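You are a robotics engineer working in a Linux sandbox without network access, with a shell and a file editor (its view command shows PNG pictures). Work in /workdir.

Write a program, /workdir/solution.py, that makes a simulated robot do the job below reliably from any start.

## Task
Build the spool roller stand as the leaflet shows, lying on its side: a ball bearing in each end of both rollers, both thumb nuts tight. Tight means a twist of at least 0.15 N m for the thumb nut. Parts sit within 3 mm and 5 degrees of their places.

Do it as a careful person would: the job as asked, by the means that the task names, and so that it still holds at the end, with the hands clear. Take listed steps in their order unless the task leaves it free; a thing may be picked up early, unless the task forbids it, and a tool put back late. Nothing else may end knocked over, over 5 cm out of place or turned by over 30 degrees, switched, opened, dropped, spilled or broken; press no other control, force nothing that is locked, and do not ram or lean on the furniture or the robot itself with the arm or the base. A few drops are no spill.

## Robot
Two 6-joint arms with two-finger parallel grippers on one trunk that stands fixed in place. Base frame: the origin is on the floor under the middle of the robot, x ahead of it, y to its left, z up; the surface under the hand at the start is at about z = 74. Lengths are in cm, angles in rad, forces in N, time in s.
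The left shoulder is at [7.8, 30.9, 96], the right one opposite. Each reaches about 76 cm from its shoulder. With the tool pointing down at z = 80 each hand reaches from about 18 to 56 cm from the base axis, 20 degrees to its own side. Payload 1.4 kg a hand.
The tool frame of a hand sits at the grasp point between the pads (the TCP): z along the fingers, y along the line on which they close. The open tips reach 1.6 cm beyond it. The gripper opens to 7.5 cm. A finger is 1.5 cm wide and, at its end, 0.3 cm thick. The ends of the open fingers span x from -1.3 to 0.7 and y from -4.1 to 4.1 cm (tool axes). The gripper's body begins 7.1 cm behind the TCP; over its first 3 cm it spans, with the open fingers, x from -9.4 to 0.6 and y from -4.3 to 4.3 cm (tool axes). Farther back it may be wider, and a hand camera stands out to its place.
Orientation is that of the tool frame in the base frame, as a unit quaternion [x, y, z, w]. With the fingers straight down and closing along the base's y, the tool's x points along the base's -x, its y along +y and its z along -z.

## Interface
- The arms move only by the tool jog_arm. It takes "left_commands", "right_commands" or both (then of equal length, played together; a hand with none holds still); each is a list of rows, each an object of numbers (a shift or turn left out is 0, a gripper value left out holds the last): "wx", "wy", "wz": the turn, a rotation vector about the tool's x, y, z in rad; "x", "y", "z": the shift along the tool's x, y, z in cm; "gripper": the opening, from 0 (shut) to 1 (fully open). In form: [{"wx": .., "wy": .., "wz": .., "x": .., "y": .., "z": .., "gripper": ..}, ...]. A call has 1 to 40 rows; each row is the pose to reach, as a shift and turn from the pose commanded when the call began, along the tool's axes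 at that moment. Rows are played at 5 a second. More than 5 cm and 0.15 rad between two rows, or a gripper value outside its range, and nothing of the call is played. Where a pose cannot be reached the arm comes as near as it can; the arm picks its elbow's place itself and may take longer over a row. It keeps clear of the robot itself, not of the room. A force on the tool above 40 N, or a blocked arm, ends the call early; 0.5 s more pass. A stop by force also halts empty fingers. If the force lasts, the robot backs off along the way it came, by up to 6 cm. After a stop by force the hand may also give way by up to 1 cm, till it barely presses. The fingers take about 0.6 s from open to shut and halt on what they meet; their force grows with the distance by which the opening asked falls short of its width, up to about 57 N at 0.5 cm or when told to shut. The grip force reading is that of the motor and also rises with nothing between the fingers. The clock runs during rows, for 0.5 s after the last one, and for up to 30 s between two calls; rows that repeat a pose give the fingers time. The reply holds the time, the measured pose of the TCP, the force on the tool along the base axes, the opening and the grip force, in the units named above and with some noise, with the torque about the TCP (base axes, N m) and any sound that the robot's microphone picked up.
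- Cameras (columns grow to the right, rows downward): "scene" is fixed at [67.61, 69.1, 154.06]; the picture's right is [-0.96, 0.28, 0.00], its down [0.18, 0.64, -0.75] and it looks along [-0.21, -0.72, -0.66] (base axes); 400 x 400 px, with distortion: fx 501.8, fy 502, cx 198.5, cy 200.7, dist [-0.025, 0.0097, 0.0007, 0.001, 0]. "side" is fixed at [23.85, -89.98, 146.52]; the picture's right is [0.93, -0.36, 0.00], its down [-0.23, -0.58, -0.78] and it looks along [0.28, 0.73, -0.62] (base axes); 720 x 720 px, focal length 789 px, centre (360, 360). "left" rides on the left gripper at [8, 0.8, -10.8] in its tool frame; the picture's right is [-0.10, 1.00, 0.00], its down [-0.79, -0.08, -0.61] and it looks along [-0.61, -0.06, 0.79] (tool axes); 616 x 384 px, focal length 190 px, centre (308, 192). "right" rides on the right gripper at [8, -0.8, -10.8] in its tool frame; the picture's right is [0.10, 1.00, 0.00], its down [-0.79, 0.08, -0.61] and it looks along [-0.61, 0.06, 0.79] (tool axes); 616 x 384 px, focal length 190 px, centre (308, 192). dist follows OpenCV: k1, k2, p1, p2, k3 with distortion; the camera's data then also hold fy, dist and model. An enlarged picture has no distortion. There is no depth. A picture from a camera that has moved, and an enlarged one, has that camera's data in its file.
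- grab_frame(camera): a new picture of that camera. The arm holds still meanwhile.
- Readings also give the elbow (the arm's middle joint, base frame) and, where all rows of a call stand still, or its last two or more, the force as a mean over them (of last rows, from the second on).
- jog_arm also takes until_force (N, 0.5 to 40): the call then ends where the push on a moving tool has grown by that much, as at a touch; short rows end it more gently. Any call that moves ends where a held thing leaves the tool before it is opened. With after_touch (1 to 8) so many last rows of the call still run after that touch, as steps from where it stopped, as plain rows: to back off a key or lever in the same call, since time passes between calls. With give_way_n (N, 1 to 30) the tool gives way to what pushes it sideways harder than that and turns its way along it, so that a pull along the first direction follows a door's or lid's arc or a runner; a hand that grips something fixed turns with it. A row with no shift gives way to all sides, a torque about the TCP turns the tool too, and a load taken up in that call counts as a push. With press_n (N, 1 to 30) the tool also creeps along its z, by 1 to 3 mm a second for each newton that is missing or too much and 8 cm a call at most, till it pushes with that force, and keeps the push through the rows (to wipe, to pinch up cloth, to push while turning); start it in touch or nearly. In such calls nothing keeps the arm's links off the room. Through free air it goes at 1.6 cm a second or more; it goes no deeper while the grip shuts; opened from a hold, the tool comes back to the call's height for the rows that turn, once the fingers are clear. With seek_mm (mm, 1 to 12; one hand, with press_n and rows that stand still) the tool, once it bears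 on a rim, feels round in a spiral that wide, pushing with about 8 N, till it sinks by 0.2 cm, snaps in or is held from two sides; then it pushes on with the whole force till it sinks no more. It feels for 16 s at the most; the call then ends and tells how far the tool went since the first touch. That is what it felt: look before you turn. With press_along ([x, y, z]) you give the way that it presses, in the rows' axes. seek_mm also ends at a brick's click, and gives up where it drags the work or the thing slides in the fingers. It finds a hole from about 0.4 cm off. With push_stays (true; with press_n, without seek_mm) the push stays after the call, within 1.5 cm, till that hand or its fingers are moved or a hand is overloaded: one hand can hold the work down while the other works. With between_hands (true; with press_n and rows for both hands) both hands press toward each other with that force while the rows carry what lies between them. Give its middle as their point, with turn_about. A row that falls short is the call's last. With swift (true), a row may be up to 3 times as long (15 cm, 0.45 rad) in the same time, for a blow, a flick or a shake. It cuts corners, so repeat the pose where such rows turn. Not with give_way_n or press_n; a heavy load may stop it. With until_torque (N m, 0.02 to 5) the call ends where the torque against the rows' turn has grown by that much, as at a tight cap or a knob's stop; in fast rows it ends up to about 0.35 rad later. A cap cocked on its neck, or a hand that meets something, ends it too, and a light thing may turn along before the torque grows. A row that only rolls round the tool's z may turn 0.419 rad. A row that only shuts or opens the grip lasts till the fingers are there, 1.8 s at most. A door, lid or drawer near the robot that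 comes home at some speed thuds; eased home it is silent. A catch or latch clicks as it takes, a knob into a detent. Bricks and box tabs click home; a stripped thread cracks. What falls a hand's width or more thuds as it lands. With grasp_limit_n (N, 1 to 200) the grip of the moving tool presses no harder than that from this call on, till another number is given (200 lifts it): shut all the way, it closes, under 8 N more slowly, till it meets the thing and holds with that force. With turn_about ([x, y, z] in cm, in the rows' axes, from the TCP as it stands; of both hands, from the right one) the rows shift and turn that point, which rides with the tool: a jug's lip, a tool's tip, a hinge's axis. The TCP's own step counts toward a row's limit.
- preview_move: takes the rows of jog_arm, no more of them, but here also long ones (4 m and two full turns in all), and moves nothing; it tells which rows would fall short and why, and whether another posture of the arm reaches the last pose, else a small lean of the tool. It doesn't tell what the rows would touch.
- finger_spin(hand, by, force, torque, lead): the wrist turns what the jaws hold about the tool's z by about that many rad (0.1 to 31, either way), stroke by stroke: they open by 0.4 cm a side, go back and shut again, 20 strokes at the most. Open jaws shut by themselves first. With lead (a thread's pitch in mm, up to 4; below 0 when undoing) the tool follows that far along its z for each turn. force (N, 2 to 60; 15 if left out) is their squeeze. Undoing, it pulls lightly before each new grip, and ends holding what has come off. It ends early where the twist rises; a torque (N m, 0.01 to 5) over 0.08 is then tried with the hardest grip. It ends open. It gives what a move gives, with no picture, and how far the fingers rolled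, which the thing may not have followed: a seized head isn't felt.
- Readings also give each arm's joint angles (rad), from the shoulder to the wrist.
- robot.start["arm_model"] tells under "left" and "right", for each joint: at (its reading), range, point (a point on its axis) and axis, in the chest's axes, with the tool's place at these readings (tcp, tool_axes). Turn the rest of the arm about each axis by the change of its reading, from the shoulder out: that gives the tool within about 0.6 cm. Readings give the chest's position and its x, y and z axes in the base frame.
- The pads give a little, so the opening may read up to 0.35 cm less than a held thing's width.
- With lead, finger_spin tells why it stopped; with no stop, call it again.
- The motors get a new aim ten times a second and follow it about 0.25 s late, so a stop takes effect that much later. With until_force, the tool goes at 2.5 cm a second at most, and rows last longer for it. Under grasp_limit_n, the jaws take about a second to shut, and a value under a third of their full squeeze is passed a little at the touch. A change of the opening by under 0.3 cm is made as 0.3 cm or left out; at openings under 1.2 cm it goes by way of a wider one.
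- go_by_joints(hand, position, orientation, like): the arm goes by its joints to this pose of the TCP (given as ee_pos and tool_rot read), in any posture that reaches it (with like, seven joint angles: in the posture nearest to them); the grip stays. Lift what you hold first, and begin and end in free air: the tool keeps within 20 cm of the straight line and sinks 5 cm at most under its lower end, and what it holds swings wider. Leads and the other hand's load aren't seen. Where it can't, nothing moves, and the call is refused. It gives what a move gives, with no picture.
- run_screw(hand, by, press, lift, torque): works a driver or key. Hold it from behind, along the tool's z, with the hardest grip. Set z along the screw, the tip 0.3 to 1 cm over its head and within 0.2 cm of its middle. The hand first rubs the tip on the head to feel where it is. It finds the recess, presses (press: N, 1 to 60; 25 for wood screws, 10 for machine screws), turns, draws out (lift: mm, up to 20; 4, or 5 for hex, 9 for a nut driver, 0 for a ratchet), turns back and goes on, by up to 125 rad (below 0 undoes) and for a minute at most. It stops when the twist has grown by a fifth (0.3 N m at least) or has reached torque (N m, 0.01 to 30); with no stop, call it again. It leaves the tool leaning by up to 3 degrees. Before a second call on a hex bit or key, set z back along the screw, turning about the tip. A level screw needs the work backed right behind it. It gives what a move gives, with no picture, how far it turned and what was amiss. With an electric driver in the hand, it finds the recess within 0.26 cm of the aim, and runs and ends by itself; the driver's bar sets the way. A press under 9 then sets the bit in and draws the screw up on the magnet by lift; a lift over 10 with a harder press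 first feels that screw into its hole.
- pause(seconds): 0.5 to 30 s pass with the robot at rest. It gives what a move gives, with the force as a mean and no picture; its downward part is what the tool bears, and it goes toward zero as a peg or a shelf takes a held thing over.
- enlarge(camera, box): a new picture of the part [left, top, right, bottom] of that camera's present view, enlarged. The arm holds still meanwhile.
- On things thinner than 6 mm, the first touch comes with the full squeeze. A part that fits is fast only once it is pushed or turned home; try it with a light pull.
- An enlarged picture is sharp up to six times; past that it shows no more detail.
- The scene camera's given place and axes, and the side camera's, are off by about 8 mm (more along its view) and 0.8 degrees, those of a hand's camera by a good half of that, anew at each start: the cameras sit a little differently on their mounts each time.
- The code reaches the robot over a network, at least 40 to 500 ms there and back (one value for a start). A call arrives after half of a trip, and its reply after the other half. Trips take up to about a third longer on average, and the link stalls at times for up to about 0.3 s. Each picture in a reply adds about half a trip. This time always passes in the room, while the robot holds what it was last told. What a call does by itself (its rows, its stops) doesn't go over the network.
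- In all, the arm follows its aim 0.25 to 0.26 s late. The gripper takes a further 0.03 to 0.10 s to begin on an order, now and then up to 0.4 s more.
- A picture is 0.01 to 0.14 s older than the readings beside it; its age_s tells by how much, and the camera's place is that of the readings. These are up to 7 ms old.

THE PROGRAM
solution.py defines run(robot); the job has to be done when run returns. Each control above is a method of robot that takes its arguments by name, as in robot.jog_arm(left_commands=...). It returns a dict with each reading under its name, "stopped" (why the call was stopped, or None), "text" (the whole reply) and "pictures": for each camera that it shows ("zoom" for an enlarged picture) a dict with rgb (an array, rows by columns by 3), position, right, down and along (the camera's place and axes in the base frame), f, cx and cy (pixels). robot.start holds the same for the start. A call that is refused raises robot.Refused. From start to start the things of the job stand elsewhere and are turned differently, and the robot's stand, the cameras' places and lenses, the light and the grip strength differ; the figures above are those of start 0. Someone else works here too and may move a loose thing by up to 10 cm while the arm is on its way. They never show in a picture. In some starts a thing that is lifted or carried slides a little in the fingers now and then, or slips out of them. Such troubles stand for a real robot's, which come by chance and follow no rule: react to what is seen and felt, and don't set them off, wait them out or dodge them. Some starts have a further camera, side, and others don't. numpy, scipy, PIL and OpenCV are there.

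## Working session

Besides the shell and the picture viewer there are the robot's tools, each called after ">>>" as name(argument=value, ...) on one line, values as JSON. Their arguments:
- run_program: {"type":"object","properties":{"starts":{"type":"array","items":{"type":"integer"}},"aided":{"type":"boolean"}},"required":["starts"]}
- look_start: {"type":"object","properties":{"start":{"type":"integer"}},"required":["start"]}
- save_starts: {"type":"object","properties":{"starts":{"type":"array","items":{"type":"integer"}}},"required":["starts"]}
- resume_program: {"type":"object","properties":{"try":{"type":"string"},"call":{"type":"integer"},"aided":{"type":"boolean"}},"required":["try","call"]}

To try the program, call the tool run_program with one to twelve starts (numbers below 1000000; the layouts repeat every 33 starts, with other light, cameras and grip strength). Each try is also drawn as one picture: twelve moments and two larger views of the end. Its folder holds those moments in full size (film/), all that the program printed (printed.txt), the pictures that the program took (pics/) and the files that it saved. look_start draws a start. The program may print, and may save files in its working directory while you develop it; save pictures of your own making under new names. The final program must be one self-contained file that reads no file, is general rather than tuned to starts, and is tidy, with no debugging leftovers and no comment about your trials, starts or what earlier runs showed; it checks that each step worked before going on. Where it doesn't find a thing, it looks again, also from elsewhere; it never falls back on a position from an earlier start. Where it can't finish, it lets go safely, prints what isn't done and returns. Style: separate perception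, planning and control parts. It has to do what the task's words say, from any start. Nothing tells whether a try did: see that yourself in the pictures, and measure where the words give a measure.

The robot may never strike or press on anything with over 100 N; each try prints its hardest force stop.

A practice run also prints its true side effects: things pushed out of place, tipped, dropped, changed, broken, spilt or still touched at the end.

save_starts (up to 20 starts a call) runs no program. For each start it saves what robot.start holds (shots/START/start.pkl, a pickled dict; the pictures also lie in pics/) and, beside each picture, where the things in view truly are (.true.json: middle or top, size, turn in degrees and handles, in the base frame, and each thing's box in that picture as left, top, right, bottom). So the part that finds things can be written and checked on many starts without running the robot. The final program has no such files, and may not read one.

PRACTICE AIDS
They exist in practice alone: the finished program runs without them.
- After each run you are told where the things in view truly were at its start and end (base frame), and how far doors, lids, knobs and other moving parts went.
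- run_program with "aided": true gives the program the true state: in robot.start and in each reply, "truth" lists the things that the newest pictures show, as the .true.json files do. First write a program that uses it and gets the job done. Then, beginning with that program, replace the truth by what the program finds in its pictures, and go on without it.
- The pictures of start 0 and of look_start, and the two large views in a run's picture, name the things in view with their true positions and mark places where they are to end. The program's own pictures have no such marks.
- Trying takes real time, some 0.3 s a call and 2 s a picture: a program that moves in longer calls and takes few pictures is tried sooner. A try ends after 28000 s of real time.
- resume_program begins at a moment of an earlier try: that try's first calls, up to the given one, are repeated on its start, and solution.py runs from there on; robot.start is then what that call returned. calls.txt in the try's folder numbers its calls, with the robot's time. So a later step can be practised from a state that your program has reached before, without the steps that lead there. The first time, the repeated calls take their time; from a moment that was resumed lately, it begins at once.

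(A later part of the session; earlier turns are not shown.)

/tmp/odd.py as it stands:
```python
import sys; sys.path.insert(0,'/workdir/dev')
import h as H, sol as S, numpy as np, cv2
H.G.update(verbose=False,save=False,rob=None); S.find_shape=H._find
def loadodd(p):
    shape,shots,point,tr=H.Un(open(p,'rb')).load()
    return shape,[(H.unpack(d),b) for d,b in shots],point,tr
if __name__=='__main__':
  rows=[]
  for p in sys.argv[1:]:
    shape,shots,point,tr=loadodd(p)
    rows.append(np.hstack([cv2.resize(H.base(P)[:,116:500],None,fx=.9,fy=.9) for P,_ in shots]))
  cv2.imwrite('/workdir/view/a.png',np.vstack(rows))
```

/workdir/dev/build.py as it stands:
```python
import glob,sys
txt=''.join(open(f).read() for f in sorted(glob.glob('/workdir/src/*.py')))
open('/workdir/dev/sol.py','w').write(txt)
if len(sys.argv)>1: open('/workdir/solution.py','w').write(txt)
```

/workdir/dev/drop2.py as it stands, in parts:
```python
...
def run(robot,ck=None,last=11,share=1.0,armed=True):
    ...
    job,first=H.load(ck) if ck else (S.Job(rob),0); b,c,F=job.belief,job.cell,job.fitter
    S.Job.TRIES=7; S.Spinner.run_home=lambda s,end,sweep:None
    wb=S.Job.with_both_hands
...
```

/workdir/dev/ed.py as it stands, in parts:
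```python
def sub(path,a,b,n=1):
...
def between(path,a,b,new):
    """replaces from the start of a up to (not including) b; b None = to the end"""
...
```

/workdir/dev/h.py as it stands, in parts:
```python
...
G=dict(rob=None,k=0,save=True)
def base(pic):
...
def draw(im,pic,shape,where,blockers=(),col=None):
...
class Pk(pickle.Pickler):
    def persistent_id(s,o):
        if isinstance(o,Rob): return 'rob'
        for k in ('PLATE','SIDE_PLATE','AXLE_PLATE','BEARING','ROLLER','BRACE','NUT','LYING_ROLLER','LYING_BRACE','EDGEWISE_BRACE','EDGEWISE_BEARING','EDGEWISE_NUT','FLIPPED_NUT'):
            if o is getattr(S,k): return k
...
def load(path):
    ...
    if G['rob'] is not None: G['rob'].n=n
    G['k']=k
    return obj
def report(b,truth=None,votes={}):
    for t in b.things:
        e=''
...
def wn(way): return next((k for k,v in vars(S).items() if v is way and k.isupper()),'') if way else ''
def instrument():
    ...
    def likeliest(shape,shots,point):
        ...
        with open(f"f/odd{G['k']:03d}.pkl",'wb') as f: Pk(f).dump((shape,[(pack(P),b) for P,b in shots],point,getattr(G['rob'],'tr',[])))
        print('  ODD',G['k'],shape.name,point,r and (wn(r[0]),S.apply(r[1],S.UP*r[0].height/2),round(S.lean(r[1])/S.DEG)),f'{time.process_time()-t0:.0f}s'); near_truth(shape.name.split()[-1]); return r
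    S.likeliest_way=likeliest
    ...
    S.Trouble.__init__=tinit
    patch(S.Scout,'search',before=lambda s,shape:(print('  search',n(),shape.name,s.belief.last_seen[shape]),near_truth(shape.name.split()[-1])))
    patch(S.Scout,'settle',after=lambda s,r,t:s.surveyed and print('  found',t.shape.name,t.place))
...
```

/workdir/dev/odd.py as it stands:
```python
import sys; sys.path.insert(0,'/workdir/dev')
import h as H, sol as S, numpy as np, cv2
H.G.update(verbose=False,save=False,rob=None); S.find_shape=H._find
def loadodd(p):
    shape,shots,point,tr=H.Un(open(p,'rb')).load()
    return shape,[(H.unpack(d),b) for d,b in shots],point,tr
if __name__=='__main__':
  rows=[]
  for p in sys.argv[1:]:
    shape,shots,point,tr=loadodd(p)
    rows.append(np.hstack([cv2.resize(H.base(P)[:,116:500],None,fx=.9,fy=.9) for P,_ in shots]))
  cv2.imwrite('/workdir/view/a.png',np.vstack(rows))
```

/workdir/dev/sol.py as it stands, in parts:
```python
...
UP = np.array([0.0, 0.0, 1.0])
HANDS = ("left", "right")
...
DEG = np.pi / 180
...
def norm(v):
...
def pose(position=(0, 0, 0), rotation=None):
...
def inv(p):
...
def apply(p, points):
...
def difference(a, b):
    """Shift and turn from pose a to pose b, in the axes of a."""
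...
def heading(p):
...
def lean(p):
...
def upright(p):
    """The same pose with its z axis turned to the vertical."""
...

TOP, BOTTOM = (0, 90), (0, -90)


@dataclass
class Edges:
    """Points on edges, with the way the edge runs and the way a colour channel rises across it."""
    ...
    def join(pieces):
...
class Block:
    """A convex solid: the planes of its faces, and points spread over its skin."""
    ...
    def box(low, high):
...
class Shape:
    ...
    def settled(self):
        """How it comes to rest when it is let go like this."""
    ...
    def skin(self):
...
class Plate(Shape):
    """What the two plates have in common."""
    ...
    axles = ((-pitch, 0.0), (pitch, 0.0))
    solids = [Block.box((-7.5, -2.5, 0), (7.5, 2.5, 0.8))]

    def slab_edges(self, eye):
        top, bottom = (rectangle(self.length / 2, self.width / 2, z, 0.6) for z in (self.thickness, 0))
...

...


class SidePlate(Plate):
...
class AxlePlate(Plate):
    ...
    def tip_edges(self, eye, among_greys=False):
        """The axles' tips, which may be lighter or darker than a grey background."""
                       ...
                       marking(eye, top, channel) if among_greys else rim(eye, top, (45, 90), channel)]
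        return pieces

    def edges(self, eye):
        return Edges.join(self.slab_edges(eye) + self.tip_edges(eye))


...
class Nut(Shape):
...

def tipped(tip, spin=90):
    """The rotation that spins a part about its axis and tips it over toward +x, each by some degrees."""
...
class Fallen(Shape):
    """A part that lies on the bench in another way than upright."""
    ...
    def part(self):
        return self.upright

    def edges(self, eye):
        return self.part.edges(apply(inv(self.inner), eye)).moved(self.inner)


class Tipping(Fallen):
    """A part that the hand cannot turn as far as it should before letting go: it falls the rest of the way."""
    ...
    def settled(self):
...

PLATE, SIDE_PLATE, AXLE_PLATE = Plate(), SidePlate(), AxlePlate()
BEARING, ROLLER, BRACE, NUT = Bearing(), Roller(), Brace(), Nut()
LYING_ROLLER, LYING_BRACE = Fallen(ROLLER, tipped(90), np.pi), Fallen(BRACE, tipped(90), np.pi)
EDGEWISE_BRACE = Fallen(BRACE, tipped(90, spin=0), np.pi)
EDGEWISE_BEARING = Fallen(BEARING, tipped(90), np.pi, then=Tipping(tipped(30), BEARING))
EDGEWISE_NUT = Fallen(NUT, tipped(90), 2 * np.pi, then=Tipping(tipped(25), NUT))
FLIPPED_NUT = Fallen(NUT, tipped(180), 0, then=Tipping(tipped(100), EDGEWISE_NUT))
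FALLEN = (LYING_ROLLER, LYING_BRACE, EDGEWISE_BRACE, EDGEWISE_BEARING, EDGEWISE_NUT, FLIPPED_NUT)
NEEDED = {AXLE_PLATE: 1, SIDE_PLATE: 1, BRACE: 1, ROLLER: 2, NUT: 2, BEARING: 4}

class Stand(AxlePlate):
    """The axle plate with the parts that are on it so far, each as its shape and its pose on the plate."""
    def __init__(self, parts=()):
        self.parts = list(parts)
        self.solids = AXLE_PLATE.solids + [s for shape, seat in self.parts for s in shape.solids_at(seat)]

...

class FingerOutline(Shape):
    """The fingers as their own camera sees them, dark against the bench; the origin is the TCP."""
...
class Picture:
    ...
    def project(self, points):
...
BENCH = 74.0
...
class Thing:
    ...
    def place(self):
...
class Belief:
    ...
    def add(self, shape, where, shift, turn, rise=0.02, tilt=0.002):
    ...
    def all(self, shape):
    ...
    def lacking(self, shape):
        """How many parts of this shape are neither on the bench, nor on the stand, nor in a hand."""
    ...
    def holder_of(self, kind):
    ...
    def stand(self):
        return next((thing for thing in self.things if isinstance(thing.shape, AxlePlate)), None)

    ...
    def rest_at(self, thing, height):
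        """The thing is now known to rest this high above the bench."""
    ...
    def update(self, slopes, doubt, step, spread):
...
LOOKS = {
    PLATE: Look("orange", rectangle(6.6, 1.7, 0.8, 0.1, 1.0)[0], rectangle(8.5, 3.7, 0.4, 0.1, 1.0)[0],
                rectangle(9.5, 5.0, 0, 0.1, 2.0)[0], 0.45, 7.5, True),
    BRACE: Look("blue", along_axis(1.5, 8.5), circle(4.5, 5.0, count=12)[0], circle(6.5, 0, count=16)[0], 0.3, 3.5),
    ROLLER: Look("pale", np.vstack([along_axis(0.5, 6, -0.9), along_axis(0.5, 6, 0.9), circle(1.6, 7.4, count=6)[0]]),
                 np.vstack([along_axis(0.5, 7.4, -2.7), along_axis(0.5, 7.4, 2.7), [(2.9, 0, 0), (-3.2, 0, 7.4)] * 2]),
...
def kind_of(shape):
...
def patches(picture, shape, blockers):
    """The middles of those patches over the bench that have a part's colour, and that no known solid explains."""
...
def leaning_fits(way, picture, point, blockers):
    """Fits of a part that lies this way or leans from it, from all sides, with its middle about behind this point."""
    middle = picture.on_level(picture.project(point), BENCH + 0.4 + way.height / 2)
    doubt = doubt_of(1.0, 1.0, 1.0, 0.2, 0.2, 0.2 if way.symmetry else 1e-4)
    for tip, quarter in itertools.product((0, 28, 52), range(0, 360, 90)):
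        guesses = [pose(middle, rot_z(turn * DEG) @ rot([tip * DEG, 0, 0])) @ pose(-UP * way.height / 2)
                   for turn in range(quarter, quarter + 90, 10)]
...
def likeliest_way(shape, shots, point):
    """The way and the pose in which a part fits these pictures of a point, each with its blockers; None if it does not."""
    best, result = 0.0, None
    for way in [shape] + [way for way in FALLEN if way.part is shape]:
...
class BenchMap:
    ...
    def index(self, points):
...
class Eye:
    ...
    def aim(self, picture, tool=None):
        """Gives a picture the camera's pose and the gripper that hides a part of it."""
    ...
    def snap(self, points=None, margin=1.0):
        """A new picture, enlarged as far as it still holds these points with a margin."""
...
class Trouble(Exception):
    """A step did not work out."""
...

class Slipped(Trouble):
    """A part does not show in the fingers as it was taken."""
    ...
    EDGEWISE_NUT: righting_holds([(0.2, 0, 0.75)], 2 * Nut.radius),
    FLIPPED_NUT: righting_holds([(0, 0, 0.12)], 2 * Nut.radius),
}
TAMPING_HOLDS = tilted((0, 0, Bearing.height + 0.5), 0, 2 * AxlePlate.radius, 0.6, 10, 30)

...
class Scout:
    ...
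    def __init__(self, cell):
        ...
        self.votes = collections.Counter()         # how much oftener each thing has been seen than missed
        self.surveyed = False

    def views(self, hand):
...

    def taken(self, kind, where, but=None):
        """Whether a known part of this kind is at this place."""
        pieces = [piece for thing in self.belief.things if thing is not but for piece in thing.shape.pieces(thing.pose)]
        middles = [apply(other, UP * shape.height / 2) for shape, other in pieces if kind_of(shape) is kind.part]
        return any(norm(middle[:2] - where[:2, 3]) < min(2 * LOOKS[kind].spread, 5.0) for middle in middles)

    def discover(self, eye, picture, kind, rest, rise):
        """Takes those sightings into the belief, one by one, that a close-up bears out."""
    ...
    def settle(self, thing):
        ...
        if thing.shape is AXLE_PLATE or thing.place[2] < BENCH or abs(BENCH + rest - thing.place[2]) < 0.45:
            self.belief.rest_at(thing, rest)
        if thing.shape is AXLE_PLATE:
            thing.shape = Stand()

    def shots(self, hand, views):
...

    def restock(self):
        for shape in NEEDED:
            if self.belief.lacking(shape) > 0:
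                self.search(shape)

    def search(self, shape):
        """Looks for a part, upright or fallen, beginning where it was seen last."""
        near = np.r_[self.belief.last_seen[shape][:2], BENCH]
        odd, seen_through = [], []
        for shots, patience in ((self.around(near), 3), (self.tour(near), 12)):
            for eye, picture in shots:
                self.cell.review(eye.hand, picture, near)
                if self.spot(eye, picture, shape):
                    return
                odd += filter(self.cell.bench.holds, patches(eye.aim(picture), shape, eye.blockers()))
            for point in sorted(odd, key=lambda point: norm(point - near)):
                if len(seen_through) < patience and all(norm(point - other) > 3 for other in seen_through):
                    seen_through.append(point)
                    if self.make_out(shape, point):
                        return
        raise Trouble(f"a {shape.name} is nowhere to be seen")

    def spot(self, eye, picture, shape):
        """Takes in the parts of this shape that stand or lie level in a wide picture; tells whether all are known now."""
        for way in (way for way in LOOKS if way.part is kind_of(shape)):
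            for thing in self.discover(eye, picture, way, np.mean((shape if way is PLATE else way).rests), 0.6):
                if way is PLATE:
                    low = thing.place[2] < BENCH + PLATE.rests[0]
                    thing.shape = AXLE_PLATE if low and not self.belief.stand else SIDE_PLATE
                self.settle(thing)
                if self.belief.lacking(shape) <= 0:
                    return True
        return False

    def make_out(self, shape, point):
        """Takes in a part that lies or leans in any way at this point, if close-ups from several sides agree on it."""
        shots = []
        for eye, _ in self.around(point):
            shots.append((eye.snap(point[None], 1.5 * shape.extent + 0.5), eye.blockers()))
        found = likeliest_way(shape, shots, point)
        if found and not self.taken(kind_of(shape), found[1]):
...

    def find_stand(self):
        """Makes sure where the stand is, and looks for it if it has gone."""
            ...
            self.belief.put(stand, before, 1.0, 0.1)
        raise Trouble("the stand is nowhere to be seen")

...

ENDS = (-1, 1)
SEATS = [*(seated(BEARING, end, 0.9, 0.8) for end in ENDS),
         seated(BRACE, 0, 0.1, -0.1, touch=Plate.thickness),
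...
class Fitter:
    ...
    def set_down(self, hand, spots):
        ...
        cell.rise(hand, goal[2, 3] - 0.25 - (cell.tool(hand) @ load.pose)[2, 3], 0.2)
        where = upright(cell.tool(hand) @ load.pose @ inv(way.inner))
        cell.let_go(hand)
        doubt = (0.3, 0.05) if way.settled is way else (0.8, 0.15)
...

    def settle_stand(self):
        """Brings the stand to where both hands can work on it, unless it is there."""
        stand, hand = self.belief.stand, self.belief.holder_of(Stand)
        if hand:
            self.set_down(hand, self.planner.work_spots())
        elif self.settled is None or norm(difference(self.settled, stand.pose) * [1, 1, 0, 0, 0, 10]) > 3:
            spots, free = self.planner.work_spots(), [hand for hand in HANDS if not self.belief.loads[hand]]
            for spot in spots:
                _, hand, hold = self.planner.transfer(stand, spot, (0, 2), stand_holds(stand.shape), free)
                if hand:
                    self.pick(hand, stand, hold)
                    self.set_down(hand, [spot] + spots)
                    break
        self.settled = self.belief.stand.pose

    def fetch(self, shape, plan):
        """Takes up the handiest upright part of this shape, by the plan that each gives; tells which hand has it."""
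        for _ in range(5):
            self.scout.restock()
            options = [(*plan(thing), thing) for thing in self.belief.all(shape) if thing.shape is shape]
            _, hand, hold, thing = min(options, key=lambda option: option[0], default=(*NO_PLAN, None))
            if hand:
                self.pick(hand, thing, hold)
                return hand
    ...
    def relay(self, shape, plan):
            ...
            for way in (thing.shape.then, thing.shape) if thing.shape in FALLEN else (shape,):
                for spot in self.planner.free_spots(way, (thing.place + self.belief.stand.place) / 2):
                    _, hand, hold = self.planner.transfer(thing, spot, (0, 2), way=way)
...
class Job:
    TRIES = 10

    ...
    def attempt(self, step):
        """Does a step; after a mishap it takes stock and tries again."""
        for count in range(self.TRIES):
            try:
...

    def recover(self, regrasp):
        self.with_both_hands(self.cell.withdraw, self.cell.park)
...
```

```bash
cd /workdir && cat src/g_arm.py && sed -n 95,263p src/c_vision.py
```

```text
# ======================================================================================
# Control: one arm and its gripper
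# ======================================================================================

KEEP = np.nan                     # as an opening: the fingers stay as they are


class Arm:
    """Plays paths of joint angles, leading each joint by what its friction held it back at the last arrival."""
    ROW_KEYS = ("x", "y", "z", "wx", "wy", "wz")
    ROWS_PER_CALL = 40
    USUAL_LAG = np.array([0.001, 0.003, 0.006, -0.011, 0.006, 0.01])

    def __init__(self, robot, hand, belief):
        self.robot, self.hand, self.belief = robot, hand, belief
        self.chain = belief.chains[hand]
        self.command = tool_reading(robot.start, hand)
        self.lead = self.lag = self.USUAL_LAG
        self.reply = robot.start
        self.squeezing = False
        self.partner = None

    @property
    def joints(self):
        return self.belief.joints[self.hand]

    @property
    def width(self):
        return self.belief.openings[self.hand]

    @property
    def support(self):
        """The force with which something holds the tool up."""
        return float(self.reply[self.hand + "_force"][2])

    @property
    def twist(self):
        """The torque on the tool about the vertical."""
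        return float(self.reply[self.hand + "_moment"][2])

    def take_reply(self, reply):
        self.reply = reply
        rough = np.array(reply[self.hand + "_joint angles"])[self.chain.used]
        self.belief.arm_moved(self.hand, self.chain.inverse(tool_reading(reply, self.hand), rough)[0])
        self.belief.openings[self.hand] = float(reply[self.hand + "_width"])

    def check_load(self):
        load = self.belief.loads[self.hand]
        if load and self.width < max(load.width - 0.5, load.width / 2):
            self.belief.loads[self.hand] = None
            self.belief.lose(load.shape, self.belief.tool(self.hand) @ load.pose)
            raise Trouble(f"the {load.shape.name} has left the fingers")

    def send(self, commands, openings=KEEP):
        """Plays commanded poses, each with its opening of the fingers; tells whether all of them were played.

        A stop makes the measured pose the commanded one, for both arms.
        """
        steps = self.in_small_steps(commands, np.broadcast_to(openings, len(commands)))
        for first in range(0, len(steps), self.ROWS_PER_CALL):
            chunk = steps[first:first + self.ROWS_PER_CALL]
            rows = [self.row(*step) for step in chunk]
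            self.take_reply(self.robot.jog_arm(**{self.hand + "_commands": rows}))
            cut_short = self.reply["stopped"] or "out of reach" in self.reply["text"]
            self.command = tool_reading(self.reply, self.hand) if cut_short else chunk[-1][0]
            if self.reply["stopped"]:
                self.partner.take_reply(self.reply)
                self.partner.command = tool_reading(self.reply, self.partner.hand)
            self.check_load()
            if cut_short:
                return False
        return True

    def row(self, command, opening):
        row = dict(zip(self.ROW_KEYS, map(float, difference(self.command, command))))
        if not np.isnan(opening):
            row["gripper"] = float(np.clip(opening / FULL_OPENING, 0, 1))
            self.squeezing = opening == 0
        return row

    def in_small_steps(self, commands, openings):
        steps = []
        for (before, after), opening in zip(itertools.pairwise([self.command, *commands]), openings):
            change = difference(before, after)
            count = int(max(norm(change[:3]) / 4.6, norm(change[3:]) / 0.145)) + 1
            steps += [(blend(before, after, k / count), opening) for k in range(1, count + 1)]
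        return steps

    def follow(self, path, lead, openings=()):
        """Plays joint angles; the fingers take the openings row by row, and keep the last one."""
        aims = np.clip(np.vstack([path, path[-1]]) + lead, self.chain.low + 0.002, self.chain.high - 0.002)
        return self.send(self.chain.forward(aims), np.r_[openings, np.full(len(aims), KEEP)][:len(aims)])

    def arrive(self, path, openings=(), gain=1.0, aloft=False):
        """Follows a path that ends in free air, and learns how far the joints stay behind.

        Aloft, where nothing can hold the arm up, a large lag means that the command is not what it was taken to be.
        """
        if not self.follow(path, self.lead, openings):
            return False
        lag = self.lead + path[-1] - self.joints
        if lag[3] > 0.035 and self.joints[3] > self.chain.high[3] - 0.2:
            self.chain.high[3] = self.joints[3]
            return False
        if aloft and np.abs(lag - self.USUAL_LAG).max() > 0.035:
            self.lead = self.lag = self.USUAL_LAG
            self.command = self.chain.forward(self.joints + self.lag)
            return False
        if np.abs(lag).max() > 0.05:
            return False
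        self.lag, self.lead = lag, self.lead + (lag - self.lead) * [gain, gain, gain, gain, 1, 1]
        return True

    def grip(self, *openings):
        """Moves the fingers alone, through these openings."""
        return self.send([self.command] * len(openings), openings)
    def merit(self):
        return self.matched.sum() - 0.4 * len(self.matched)

    def good(self, share, count=20):
        """Whether enough edge points match, counted plainly or by their weights."""
        return self.matched.sum() >= count and max(self.matched.mean(), self.matched @ self.weights / self.weights.sum()) >= share


def edge_offsets(picture, pixels, normals, channels, reach):
    """Along each normal, the offset of the likeliest rising edge within reach, and whether there is one."""
    stride = max(0.5, reach.max() / 12)
    steps = np.arange(-reach.max() - 2, reach.max() + 2.01, stride)
    sideways = np.array([-1.5, 0.0, 1.5])[:, None] * np.stack([-normals[:, 1], normals[:, 0]], -1)[:, None]
    grid = pixels[:, None, None] + steps[:, None, None] * normals[:, None, None] + sideways[:, None]
    profiles = np.zeros(grid.shape[:2], np.float32)
    for channel in np.unique(channels):
        rows = channels == channel
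        profiles[rows] = picture.sample(grid[rows], picture.channels[..., channel]).mean(-1)
    blur = max(0.8 / stride, 0.8)
    taps = np.arange(-int(3 * blur + 0.5), int(3 * blur + 0.5) + 1)
    kernel = taps * np.exp(-0.5 * (taps / blur) ** 2)
    rise = cv2.filter2D(profiles, -1, (kernel / kernel[taps > 0].sum())[None].astype(np.float32),
                        borderType=cv2.BORDER_REPLICATE)
    rise = np.where((channels == CHANNEL_INDEX["any"])[:, None], np.abs(rise), rise)
    middle = rise[:, 1:-1]
    peaks = (middle > rise[:, :-2]) & (middle >= rise[:, 2:]) & (middle > 0.02)
    merit = np.where(peaks, np.sqrt(np.clip(middle, 0, 0.25)) * np.exp(-0.5 * (steps[1:-1] / reach[:, None]) ** 2), 0)
    best = merit.argmax(1) + 1
    rows = np.arange(len(best))
    before, at, after = rise[rows, best - 1], rise[rows, best], rise[rows, best + 1]
    offsets = steps[best] + stride * 0.5 * (before - after) / np.minimum(before - 2 * at + after, -1e-9)
    return offsets, merit.max(1) > 0


@dataclass
class Outline:
    """The edge points of a shape as a picture would show them."""
    edges: Edges
    pixels: np.ndarray
    normals: np.ndarray
    slopes: np.ndarray            # pixels along the normal for each shift and turn of the shape
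    scale: float                  # pixels per cm


def outline_in(picture, shape, where, blockers=()):
    to_camera = inv(picture.pose) @ where
    eye = inv(to_camera)[:3, 3]
    edges = shape.edges(eye)
    seen = picture.sees(apply(where, edges.points), blockers)
    for solid in shape.solids:
        seen[seen] = ~solid.blocks(eye, edges.points[seen])
    if seen.sum() < 3:
        return None
    edges = edges.subset(seen)
    local = apply(to_camera, edges.points)
    pixels = picture.centre + picture.f * local[:, :2] / local[:, 2:]
    slope = np.zeros((len(local), 2, 3))
    slope[:, 0, 0] = slope[:, 1, 1] = 1
    slope[:, :, 2] = -local[:, :2] / local[:, 2:]
    slope = (picture.f / local[:, 2])[:, None, None] * slope @ to_camera[:3, :3]
    along = unit(np.einsum("nij,nj->ni", slope, edges.tangents))
    normals = np.stack([-along[:, 1], along[:, 0]], -1)
    normals *= np.sign(np.einsum("ni,nij,nj->n", normals, slope, edges.rising) + 1e-12)[:, None]
    push = np.einsum("ni,nij->nj", normals, slope)
    slopes = np.hstack([push, np.cross(edges.points, push)])
    return Outline(edges, pixels, normals, slopes, picture.f / np.median(local[:, 2]))


def measure_edges(shape, where, picture, reach_cm, blockers):
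    """For the shape's edge points in view: offsets to the picture's edges, and how a step changes them."""
    outline = outline_in(picture, shape, where, blockers)
    if outline is None:
        return None
    reach = np.maximum(2.0, (reach_cm + outline.edges.play) * outline.scale + 2 * (outline.edges.play > 0))
    offsets, found = edge_offsets(picture, outline.pixels, outline.normals, outline.edges.channels, reach)
    found &= (outline.edges.channels != CHANNEL_INDEX["any"]) | (reach_cm < 0.1)
    return offsets, found, outline.slopes, outline.edges.weights, reach


def search_shape(shape, picture, guesses, radius, blockers=(), grain=0.12):
    """Slides each guess's outline over the picture by up to radius; gives the best pose and its score."""
    best = guesses[0], 0.0
    for guess in guesses:
        outline = outline_in(picture, shape, guess, blockers)
        if outline is None:
            continue
        stride = max(1.0, grain * outline.scale)
        gradients = picture.gradients(round(stride))
        span = np.arange(-int(radius * outline.scale / stride), int(radius * outline.scale / stride) + 1) * stride
        shifts = np.stack(np.meshgrid(span, span), -1).reshape(-1, 2)
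        shifts = shifts[np.hypot(*shifts.T) <= span[-1] + 1e-6]
        some = slice(None, None, 1 + len(outline.pixels) // 150)
        spots = np.clip(np.round(outline.pixels[some] + shifts[:, None]).astype(int), 0, picture.size - 1)
        local = gradients[spots[..., 1], spots[..., 0], outline.edges.channels[some]]
        across = np.einsum("snk,nk->sn", local, outline.normals[some])
        score = (np.clip(across / 0.08, 0, 1) * (across / (np.hypot(local[..., 0], local[..., 1]) + 1e-6)) ** 4).mean(1)
        score *= 1 - 0.1 * np.square(shifts).sum(1) / max(span[-1] ** 2, 1)
        if score.max() > best[1]:
            anchor = apply(guess, outline.edges.points.mean(0))
            moved = picture.on_level(picture.project(anchor) + shifts[score.argmax()], anchor[2])
            best = shifted(guess, moved - anchor), float(score.max())
    return best


def fit_shape(shape, pictures, guess, doubt, reach=0.6, blockers=(), start=None):
    """Moves a shape from a guessed pose onto the edges in the pictures.

    doubt is the covariance of the guess: three shifts and three turns in the shape's axes.
    reach is how far from its edges the search starts.
    """
    stiffness = np.linalg.inv(doubt)
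    where = guess if start is None else start
    result = Fit(where, doubt, np.zeros(0, bool), np.zeros(0))
    reaches = [r for r in reach * 0.6 ** np.arange(10) if r > 0.1] + [0.09, 0.07, 0.05]
    for reach_cm in [reach] + reaches:
        found = [measure_edges(shape, where, p, reach_cm, blockers) for p in pictures]
        found = [m for m in found if m is not None]
        if not found:
            return result
        offsets, valid, slopes, weights, limit = (np.concatenate(column) for column in zip(*found))
        drift = difference(guess, where)
        step = np.zeros(6)
        for share in (1.5, 1.0, 0.7, 0.5):
            width = np.maximum(limit * share, 1.2)
            misses = offsets - slopes @ step
            trust = weights * valid * np.clip(1 - (misses / width) ** 2, 0, 1) ** 2 / np.maximum(0.5 * width, 0.9) ** 2
            information = slopes.T @ (slopes * trust[:, None]) + stiffness
            step = np.linalg.solve(information, slopes.T @ (trust * offsets) - stiffness @ drift)
        where = stepped(where, step)
        close = valid & (np.abs(offsets - slopes @ step) < np.maximum(0.4 * limit, 1.0))
        result = Fit(where, np.linalg.inv(information), close, weights)
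    return result


def doubt_of(*deviations):
    return np.diag(np.square(np.hstack(deviations), dtype=float))


def find_shape(shape, pictures, guess, doubt, blockers=()):
    """Fits a shape from the guess and, if that may be far off and does not fit well, after a coarse search."""
    shift, turn = (np.sqrt(np.linalg.eigvalsh(doubt[k:k + 3, k:k + 3])[-1]) for k in (0, 3))
    radius = np.linalg.norm(shape.skin(), axis=1).max()
    plain = fit_shape(shape, pictures, guess, doubt, 0.3, blockers)
    if shift + turn * radius < 0.15 or plain.good(0.95):
        return plain
    steps = int(min(2.5 * np.sqrt(doubt[5, 5]), shape.symmetry / 2) / (4 * DEG))
    guesses = [guess @ pose(rotation=rot_z(k * 4 * DEG)) for k in range(-steps, steps + 1)]
    start, _ = search_shape(shape, pictures[0], guesses, np.clip(3 * shift, 0.5, 4.0), blockers)
    searched = fit_shape(shape, pictures, guess, doubt, np.clip(2 * turn * radius, 0.3, 0.8), blockers, start)
    return max(plain, searched, key=lambda fit: fit.merit)


def locate_camera(picture, nominal, opening):
    """The camera's true pose in the tool's axes, from the outline of the fingers."""
    fingers = FingerOutline(opening)
    picture.pose, picture.blockers = nominal, []
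    span = np.arange(-1.4, 1.41, 0.07)
    shifts = np.stack(np.meshgrid(span, span), -1).reshape(-1, 2)
    gradients = picture.gradients(2)[:, :, CHANNEL_INDEX["bright"]]
    best, start = 0.0, np.eye(4)
    for depth in np.arange(-2.0, 2.01, 0.25):
        guess = pose(nominal[:3, 2] * depth)
        outline = outline_in(picture, fingers, guess)
        spots = np.clip(np.round(outline.pixels + shifts[:, None] * outline.scale).astype(int), 0, picture.size - 1)
        score = np.clip((gradients[spots[..., 1], spots[..., 0]] * outline.normals).sum(-1) / 0.15, 0, 1).mean(1)
        if score.max() > best:
            best, start = score.max(), shifted(guess, nominal[:3, :2] @ shifts[score.argmax()])
    fit = fit_shape(fingers, [picture], np.eye(4), doubt_of([1.0] * 3, [0.003] * 3), 0.2, start=start)
    return inv(fit.pose) @ nominal if fit.good(0.75) else None
```

```bash
cd /workdir && cat > /tmp/e1.py <<'EOF'
import sys; sys.path.insert(0,'/workdir/dev')
from ed import sub, between
# --- the bare axle plate is a stand; it may lie on its side
s=open('/workdir/src/b_shapes.py').read()
i=s.index('class Stand(AxlePlate):'); j=s.index('class FingerOutline')
stand=s[i:j]; s=s[:i]+s[j:]
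s=s.replace('def tipped(tip',stand.replace('AXLE_PLATE.solids','AxlePlate.solids')+'def tipped(tip')
open('/workdir/src/b_shapes.py','w').write(s)
sub('b_s','''        return pieces

    def edges(self, eye):
        return Edges.join(self.slab_edges(eye) + self.tip_edges(eye))
''','''        return pieces
''')
sub('b_s','Plate(), SidePlate(), AxlePlate()','Plate(), SidePlate(), Stand()')
sub('b_s','''FALLEN = (LYING_ROLLER, LYING_BRACE, EDGEWISE_BRACE, EDGEWISE_BEARING, EDGEWISE_NUT, FLIPPED_NUT)''',
'''LYING_STAND = Fallen(AXLE_PLATE, tipped(102.7), 2 * np.pi, then=Tipping(tipped(22), AXLE_PLATE))
FALLEN = (LYING_ROLLER, LYING_BRACE, EDGEWISE_BRACE, EDGEWISE_BEARING, EDGEWISE_NUT, FLIPPED_NUT, LYING_STAND)''')
sub('b_s','''    @property
    def extent(self):
        """How far it reaches from its middle."""
        return float(np.linalg.norm(self.skin() - UP * self.height / 2, axis=1).max())
''','''    @property
    def middle(self):
        """The middle of what has its colour."""
        return UP * self.height / 2

    @property
    def extent(self):
        """How far it reaches from its middle."""
        return float(np.linalg.norm(self.skin() - self.middle, axis=1).max())
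''')
sub('b_s','''    solids = [Block.box((-7.5, -2.5, 0), (7.5, 2.5, 0.8))]
''','''    solids = [Block.box((-7.5, -2.5, 0), (7.5, 2.5, 0.8))]
    middle = UP * thickness / 2
''')
sub('b_s','''        return self.upright

    def edges''','''        return self.upright

    @property
    def middle(self):
        return apply(self.inner, self.part.middle)

    def edges''')
sub('e_','''picture.project(point), BENCH + 0.4 + way.height / 2)''','''picture.project(point), BENCH + 0.4 + way.middle[2])''')
sub('e_','''@ pose(-UP * way.height / 2)''','''@ pose(-way.middle)''')
sub('f_','''    FLIPPED_NUT: righting_holds([(0, 0, 0.12)], 2 * Nut.radius),
''','''    FLIPPED_NUT: righting_holds([(0, 0, 0.12)], 2 * Nut.radius),
    LYING_STAND: [hold for end in ENDS for hold in righting_holds([(0.0, end * Plate.pitch, 0.85)], 2 * AxlePlate.radius)],
''')
sub('j_','ENDS = (-1, 1)\n','')
sub('b_s','TOP, BOTTOM = (0, 90), (0, -90)\n','TOP, BOTTOM = (0, 90), (0, -90)\nENDS = (-1, 1)\n')
sub('d_','isinstance(thing.shape, AxlePlate)','isinstance(thing.shape, Stand)')
sub('f_','''class Slipped(Trouble):''','''class Lost(Trouble):
    """A part does not show anywhere."""


class Slipped(Trouble):''')
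# --- the scout
sub('i_','''        self.surveyed = False
''','''        self.hidden = collections.Counter()        # how many parts of each shape the last search for them did not find
        self.surveyed = False
''')
between('i_','    def taken(self','    def discover','''    def taken(self, kind, where, but=None):
        """Whether a known part of this kind is about at this place."""
        pieces = [piece for thing in self.belief.things if thing is not but for piece in thing.shape.pieces(thing.pose)]
        middles = [apply(other, shape.middle) for shape, other in pieces if kind_of(shape) is kind.part]
        return any(norm(middle[:2] - where[:2, 3]) < min(2 * LOOKS[kind].spread, 5.0) for middle in middles)

''')
sub('i_','''            self.belief.rest_at(thing, rest)
        if thing.shape is AXLE_PLATE:
            thing.shape = Stand()
''','''            self.belief.rest_at(thing, rest)
''')
between('i_','    def restock(self','    def find_stand','''    def restock(self):
        """Looks for the parts that have gone; those that do not show are left till they are wanted."""
        for shape in NEEDED:
            if self.belief.lacking(shape) > self.hidden[shape]:
                self.search(shape, self.hidden[shape])
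            self.hidden[shape] = self.belief.lacking(shape)

    def provide(self, shape):
        """Makes sure that a loose part of this shape is known."""
        self.restock()
        if not self.belief.all(shape) and not self.search(shape, self.hidden[shape] - 1):
            raise Lost(f"a {shape.name} is nowhere to be seen")

    def search(self, shape, spare):
        """Looks for parts of this shape till no more than so many are lacking; tells whether it got that far."""
        return any(self.belief.lacking(shape) <= spare for _ in self.finds(shape))

    def finds(self, shape):
        """Takes in such parts one by one, upright or fallen, beginning where the last one was seen."""
        near = np.r_[self.belief.last_seen[shape][:2], BENCH]
        odd, seen_through = [], []
        for shots, patience in ((self.around(near), 3), (self.tour(near), 10)):
            for eye, picture in shots:
                self.cell.review(eye.hand, picture, near)
                yield from self.spot(eye, picture, shape)
                odd += filter(self.cell.bench.holds, patches(eye.aim(picture), shape, eye.blockers()))
            for point in sorted(odd, key=lambda point: norm(point - near)):
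                if len(seen_through) < patience and all(norm(point - other) > 3 for other in seen_through):
                    seen_through.append(point)
                    yield from self.make_out(shape, point)

    def spot(self, eye, picture, shape):
        """Takes in the parts of this shape that stand or lie level in a wide picture."""
        for way in (way for way in LOOKS if way.part is kind_of(shape)):
            for thing in self.discover(eye, picture, way, np.mean((shape if way is PLATE else way).rests), 0.6):
                if way is PLATE:
                    low = thing.place[2] < BENCH + PLATE.rests[0]
                    thing.shape = AXLE_PLATE if low and self.belief.lacking(AXLE_PLATE) else SIDE_PLATE
                self.settle(thing)
                yield thing

    def make_out(self, shape, point):
        """Takes in a part that lies or leans in any way at this point, if close-ups from several sides agree on it."""
        shots = []
        for eye, _ in self.around(point):
            shots.append((eye.snap(point[None], 1.5 * min(shape.extent, 8.0) + 0.5), eye.blockers()))
        way, where = likeliest_way(shape, shots, point)
        if way and all(norm(apply(other, part.middle) - apply(where, way.middle)) > 1.2
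                       for part, other in self.belief.pieces() if part is shape):
            level = lean(where) < 8 * DEG
            thing = self.belief.add(way, upright(where) if level else where, 0.3, 0.05, 0.3, 0.002 if level else 0.05)
            self.cell.finds(eye.hand, thing)
            if level:
                self.settle(thing)
            yield thing

''')
sub('i_','raise Trouble("the stand is nowhere to be seen")','raise Lost("the stand is nowhere to be seen")')
sub('e_','''each with its blockers; None if it does not."""
    best, result = 0.0, None''','''each with its blockers, if it does."""
    best, result = 0.0, (None, None)''')
# --- the fitter
sub('j_','@ load.pose @ inv(way.inner))\n        cell.let_go','@ load.pose @ inv(way.settled.inner))\n        cell.let_go')
between('j_','    def settle_stand','    def fetch','''    def settle_stand(self):
        """Stands the axle plate up, and brings it to where both hands can work on it, unless it is there."""
        if self.belief.holder_of(Stand):
            self.set_down(self.belief.holder_of(Stand), self.planner.work_spots())
        for _ in range(3):
            if not self.belief.stand:
                self.scout.provide(AXLE_PLATE)
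            if not self.belief.stand:
                self.relay(AXLE_PLATE, lambda thing: self.planner.transfer(thing, thing.pose, (0,), stand_holds(AXLE_PLATE)))
        stand = self.belief.stand
        if not stand:
            raise Trouble("the axle plate does not stand up")
        if self.settled is None or norm(difference(self.settled, stand.pose) * [1, 1, 0, 0, 0, 10]) > 3:
            spots, free = self.planner.work_spots(), [hand for hand in HANDS if not self.belief.loads[hand]]
            for spot in spots:
                _, hand, hold = self.planner.transfer(stand, spot, (0, 2), stand_holds(stand.shape), free)
                if hand:
                    self.pick(hand, stand, hold)
                    self.set_down(hand, [spot] + spots)
                    break
        self.settled = self.belief.stand.pose

''')
sub('j_','''            self.scout.restock()
            options''','''            self.scout.provide(shape)
            options''')
sub('j_','(thing.place + self.belief.stand.place) / 2','(thing.place + (self.belief.stand or thing).place) / 2')
between('l_','    TRIES = 10','    def __init__','''    PATIENCE = 10                 # how many mishaps a step may have; a search in vain counts as five

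''')
between('l_','        for count in range(self.TRIES)','    def recover','''        patience = self.PATIENCE
        for count in itertools.count():
            try:
                if count:
                    self.recover(regrasp=count % 3 == 0)
                return step()
            except self.mishaps as mishap:
                patience -= 5 if isinstance(mishap, Lost) else 1
                if patience <= 0:
                    raise

''')
EOF
python3 /tmp/e1.py && python3 dev/build.py && cat dev/ed.py && python3 - <<'EOF'
import sys; sys.path.insert(0,'/workdir/dev')
import sol as S, numpy as np
L=S.LYING_STAND
print(L.inner.round(2), L.height, L.middle, L.extent, S.AXLE_PLATE.extent, S.SIDE_PLATE.extent)
for z in (2,3,4,5,6): print(z,S.apply(L.inner,np.array([5.2,0,z])).round(2))
EOF
```

```text
def sub(path,a,b,n=1):
    path=path if '/' in path else [f for f in __import__('glob').glob('/workdir/src/*.py') if f.split('/')[-1].startswith(path)][0]
    s=open(path).read(); assert s.count(a)>=1,(path,a); open(path,'w').write(s.replace(a,b) if n==0 else s.replace(a,b,n))
def between(path,a,b,new):
    """replaces from the start of a up to (not including) b; b None = to the end"""
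    path=path if '/' in path else [f for f in __import__('glob').glob('/workdir/src/*.py') if f.split('/')[-1].startswith(path)][0]
    s=open(path).read(); i=s.index(a); j=len(s) if b is None else s.index(b,i+1); open(path,'w').write(s[:i]+new+s[j:])
[[-0.    0.22  0.98 -4.64]
 [ 1.    0.    0.   -0.  ]
 [-0.    0.98 -0.22  2.61]
 [ 0.    0.    0.    1.  ]] 5.053549683211553 [-4.25378733  0.          2.52677484] 11.103891209841711 11.103891209841711 7.9158069708653205
2 [-2.69  5.2   2.18]
3 [-1.72  5.2   1.96]
4 [-0.74  5.2   1.74]
5 [0.23 5.2  1.52]
6 [1.21 5.2  1.3 ]
```

```bash
cd /workdir && python3 - <<'EOF'
import sys; sys.path.insert(0,'/workdir/dev')
from ed import sub, between
sub('f_','righting_holds([(0.0, end * Plate.pitch, 0.85)], 2 * AxlePlate.radius)]','righting_holds([(-0.5, end * Plate.pitch, 1.0)], 2 * AxlePlate.radius)]')
h='/workdir/dev/h.py'
sub(h,"'EDGEWISE_NUT','FLIPPED_NUT')","'EDGEWISE_NUT','FLIPPED_NUT','LYING_STAND')")
sub(h,"r and (wn(r[0])","r[0] and (wn(r[0])")
sub(h,"before=lambda s,shape:(print('  search',n(),shape.name,","before=lambda s,shape,spare:(print('  search',n(),shape.name,spare,")
sub(h,"    G['k']=k\n","    G['k']=k\n    import collections\n    if isinstance(obj,tuple) and hasattr(obj[0],'scout'): obj[0].scout.__dict__.setdefault('hidden',collections.Counter())\n")
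sub('/workdir/dev/drop2.py','S.Job.TRIES=7','S.Job.PATIENCE=6')
EOF
python3 dev/build.py; cat solution.py; cat dev/t_odd.py; ls runs/042_start376/f | grep odd;  ls runs/042_start379/f | grep odd; ls runs/042_start383/f | grep odd; grep -hE "LANDED|ODD|checkpoint 01b" runs/042_start376/log.txt runs/042_start379/log.txt runs/042_start383/log.txt
```

```text
import sys; sys.path.insert(0,'/workdir/dev')
import h as H, drop2
def run(robot):
    H.G.update(save='bad',dump='bad')
    drop2.run(robot)
import h as H, sol as S, numpy as np, sys, time, cv2
from odd import loadodd
for p in sys.argv[1:]:
    shape,shots,point,tr=loadodd(p); t0=time.time(); rows=[]
    for way in [shape]+[w for w in S.FALLEN if w.part is shape]:
        res=[]
        for pic,bl in shots:
            for fit in S.leaning_fits(way,pic,point,bl):
                if fit.good(way.evidence-.1):
                    views=[S.find_shape(way,[P],fit.pose,S.doubt_of([.25]*3,[.002]*3),b) for P,b in shots]
                    res.append((round(sum(v.matched.sum()-.5*len(v.matched) for v in views)*(1-.1*S.lean(fit.pose)),1),[f'{v.matched.sum()}/{len(v.matched)}' for v in views],S.apply(fit.pose,S.UP*way.height/2),round(S.lean(fit.pose)/S.DEG),views))
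        res.sort(key=lambda r:-r[0])
        for r in res[:2]: print(H.wn(way),*r[:4])
        if res: rows.append(np.hstack([H.draw(H.base(P),P,way,v.pose,b)[:,116:500] for (P,b),v in zip(shots,res[0][4])]))
    print(time.time()-t0)
    if rows: cv2.imwrite('/workdir/view/a.png',np.vstack(rows))
odd095.pkl
odd107.pkl
odd098.pkl
odd099.pkl
odd119.pkl
  LANDED axle plate [([32.8, -5.4, 75.5], 103, 43, [71.9, 79.1])] stand None
== checkpoint 01b call 58 t=122.4 cpu=18
  ODD 95 axle plate [36.37 -8.2  75.1 ] None 15s
  LANDED axle plate [([50.4, -5.6, 75.5], 103, -116, [71.9, 79.1])] stand None
== checkpoint 01b call 63 t=139.6 cpu=19
  ODD 107 axle plate [47.33 -2.87 75.1 ] ('AXLE_PLATE', array([42.74, -1.55, 77.48]), 77) 15s
  LANDED axle plate [([49.3, 5.8, 75.5], 102, -37, [72.0, 79.1])] stand None
== checkpoint 01b call 66 t=135.1 cpu=17
  ODD 98 axle plate [46.47  3.15 75.1 ] None 15s
  ODD 99 axle plate [41.37  6.98 75.1 ] None 15s
  ODD 119 axle plate [47.24  0.02 75.1 ] ('AXLE_PLATE', array([43.79, -1.4 , 77.54]), 77) 17s
```

```bash
cd /workdir/dev && cat > t_odd2.py <<'EOF'
import h as H, sol as S, numpy as np, sys, time, cv2
from odd import loadodd
H.G.update(verbose=False,save=False); H.G['rob']=None
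S.find_shape=H._find
rows=[]
for p in sys.argv[1:]:
    shape,shots,point,tr=loadodd(p); t0=time.time()
    way,where=S.likeliest_way(shape,shots,point)
    print(p,H.wn(way),way and (S.apply(where,way.middle),round(S.lean(where)/S.DEG),round(S.heading(where)/S.DEG)),[(t['centre'],t['tilt']) for t in tr if shape.name.split()[-1] in t['name']],f'{time.time()-t0:.0f}s')
    rows.append(np.hstack([(H.draw(H.base(P),P,way,where,b) if way else H.base(P)) for P,b in shots]))
w=max(r.shape[1] for r in rows)
cv2.imwrite('/workdir/view/a.png',cv2.resize(np.vstack([np.pad(r,((0,0),(0,w-r.shape[1]),(0,0))) for r in rows]),None,fx=.8,fy=.8))
EOF
python3 t_odd2.py ../runs/042_start376/f/odd095.pkl ../runs/042_start379/f/odd107.pkl ../runs/042_start383/f/odd098.pkl
```

```text
../runs/042_start376/f/odd095.pkl LYING_STAND (array([35.55, -8.61, 76.34]), 2, 134) [([32.8, -5.4, 75.5], 103), ([53.3, -24.5, 75.6], 0), ([53.3, -24.5, 74.6], 0)] 36s
../runs/042_start379/f/odd107.pkl LYING_STAND (array([46.83, -3.53, 76.46]), 0, -26) [([50.4, -5.6, 75.5], 103), ([52.8, -19.1, 75.6], 0), ([52.8, -19.1, 74.6], 0)] 38s
../runs/042_start383/f/odd098.pkl LYING_STAND (array([46.41,  2.29, 76.57]), 0, 54) [([49.3, 5.8, 75.5], 102), ([52.7, -29.8, 75.6], 0), ([52.7, -29.8, 74.6], 0)] 39s
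```

View /workdir/view/a.png

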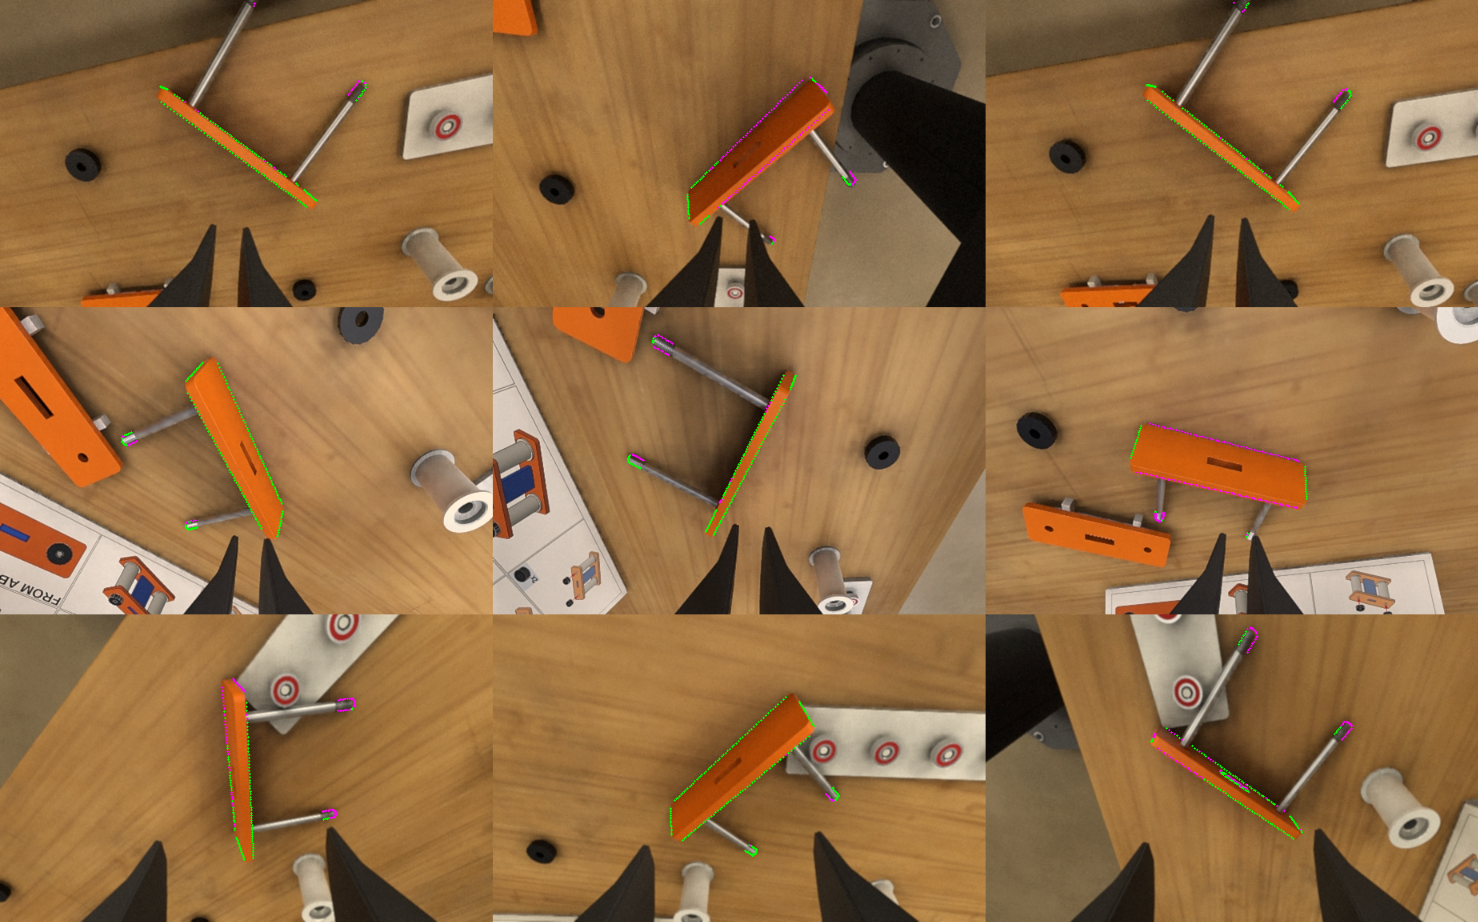

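```bash
cd /workdir && cat > dev/back.py <<'EOF'
"""resume from whichever checkpoint has the robot's present time"""
import glob,re,h as H, drop2
def find(robot):
    t=robot.start['t']; best=[]
    for log in glob.glob('/workdir/runs/*/log.txt'):
        for m in re.finditer(r'== checkpoint (\w+) call (\d+) t=([\d.]+)',open(log).read()):
            if abs(float(m[3])-t)<0.06: best.append((log.replace('log.txt',f'ck_{m[1]}.pkl'),m[1]))
    for ck,name in sorted(best):
        H.G['rob']=H.Rob(robot); job,k=H.load(ck)
        if all(abs(job.cell.arms[h].reply[h+'_ee_pos'][0]-robot.start[h+'_ee_pos'][0])<0.3 for h in ('left','right')): return ck,k
    raise Exception(f'no checkpoint at {t} {best}')
def run(robot,more=0):
    ck,k=find(robot); print(ck)
    H.G.update(save='bad',dump='bad')
    drop2.run(robot,ck=ck,last=k+more,armed=False,share=0)
EOF
cat > solution.py <<'EOF'
import sys; sys.path.insert(0,'/workdir/dev')
import back
def run(robot):
    back.run(robot,more=1)
EOF
grep -h "checkpoint 02b" runs/042_start372/log.txt runs/042_start377/log.txt runs/042_start381/log.txt runs/042_start385/log.txt; ls runs | tail -3
```

```text
== checkpoint 02b call 84 t=175.2 cpu=22
== checkpoint 02b call 119 t=290.7 cpu=45
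== checkpoint 02b call 108 t=263.8 cpu=24
== checkpoint 02b call 105 t=235.7 cpu=22
042_start383
042_start384
042_start385
```

>>> resume_program(try="042_start376", call=58, aided=true)

```text
start 376: the program crashed; ended at 123 s after 0 calls; force stops 0; side effects: none; picture: runs/043_start376/film.png
truly, at the start (base frame, cm): axle plate middle [38.7, -13.1, 79.0], turned 33.0 degrees; ball bearing middle [37.0, 23.6, 75.9], turned -89.0 degrees; flanged roller middle [50.4, 8.7, 77.7], turned 56.0 degrees; ball bearing middle [37.2, 13.2, 75.9], turned -89.0 degrees; ball bearing middle [37.1, 18.4, 75.9], turned -89.0 degrees; flanged roller middle [58.6, 19.8, 77.7], turned -3.0 degrees; ball bearing middle [37.2, 8.0, 75.9], turned -89.0 degrees; cross brace middle [57.4, -46.7, 79.0], turned -60.0 degrees; side plate middle [53.3, -24.5, 75.6], turned -94.0 degrees; thumb nut middle [54.6, -4.5, 74.7], turned -73.0 degrees; thumb nut middle [34.9, -23.4, 74.7], turned -102.0 degrees; plate rest middle [53.3, -24.5, 74.6], turned -94.0 degrees; peg board middle [37.1, 15.8, 75.1], turned -89.0 degrees; brace holder middle [57.4, -46.7, 74.6], turned -60.0 degrees
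truly, at the end (base frame, cm): axle plate middle [32.8, -5.4, 75.5], turned 43.0 degrees; ball bearing middle [37.0, 23.6, 75.9], turned -89.0 degrees; flanged roller middle [50.4, 8.7, 77.7], turned 56.0 degrees; ball bearing middle [37.2, 13.2, 75.9], turned -89.0 degrees; ball bearing middle [37.1, 18.4, 75.9], turned -89.0 degrees; flanged roller middle [58.6, 19.8, 77.7], turned -3.0 degrees; ball bearing middle [37.2, 8.0, 75.9], turned -89.0 degrees; cross brace middle [57.4, -46.7, 79.0], turned -60.0 degrees; side plate middle [53.3, -24.5, 75.6], turned -94.0 degrees; thumb nut middle [54.6, -4.5, 74.7], turned -73.0 degrees; thumb nut middle [34.9, -23.4, 74.7], turned -102.0 degrees; brace holder middle [57.4, -46.7, 74.6], turned -60.0 degrees; peg board middle [37.1, 15.8, 75.1], turned -89.0 degrees; plate rest middle [53.3, -24.5, 74.6], turned -94.0 degrees
Traceback (most recent call last):
  File "solution.py", line 4, in run
    back.run(robot,more=1)
    ~~~~~~~~^^^^^^^^^^^^^^
  File "/workdir/dev/back.py", line 13, in run
    ck,k=find(robot); print(ck)
         ~~~~^^^^^^^
  File "/workdir/dev/back.py", line 11, in find
    raise Exception(f'no checkpoint at {t} {best}')
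Exception: no checkpoint at 122.9 []
```

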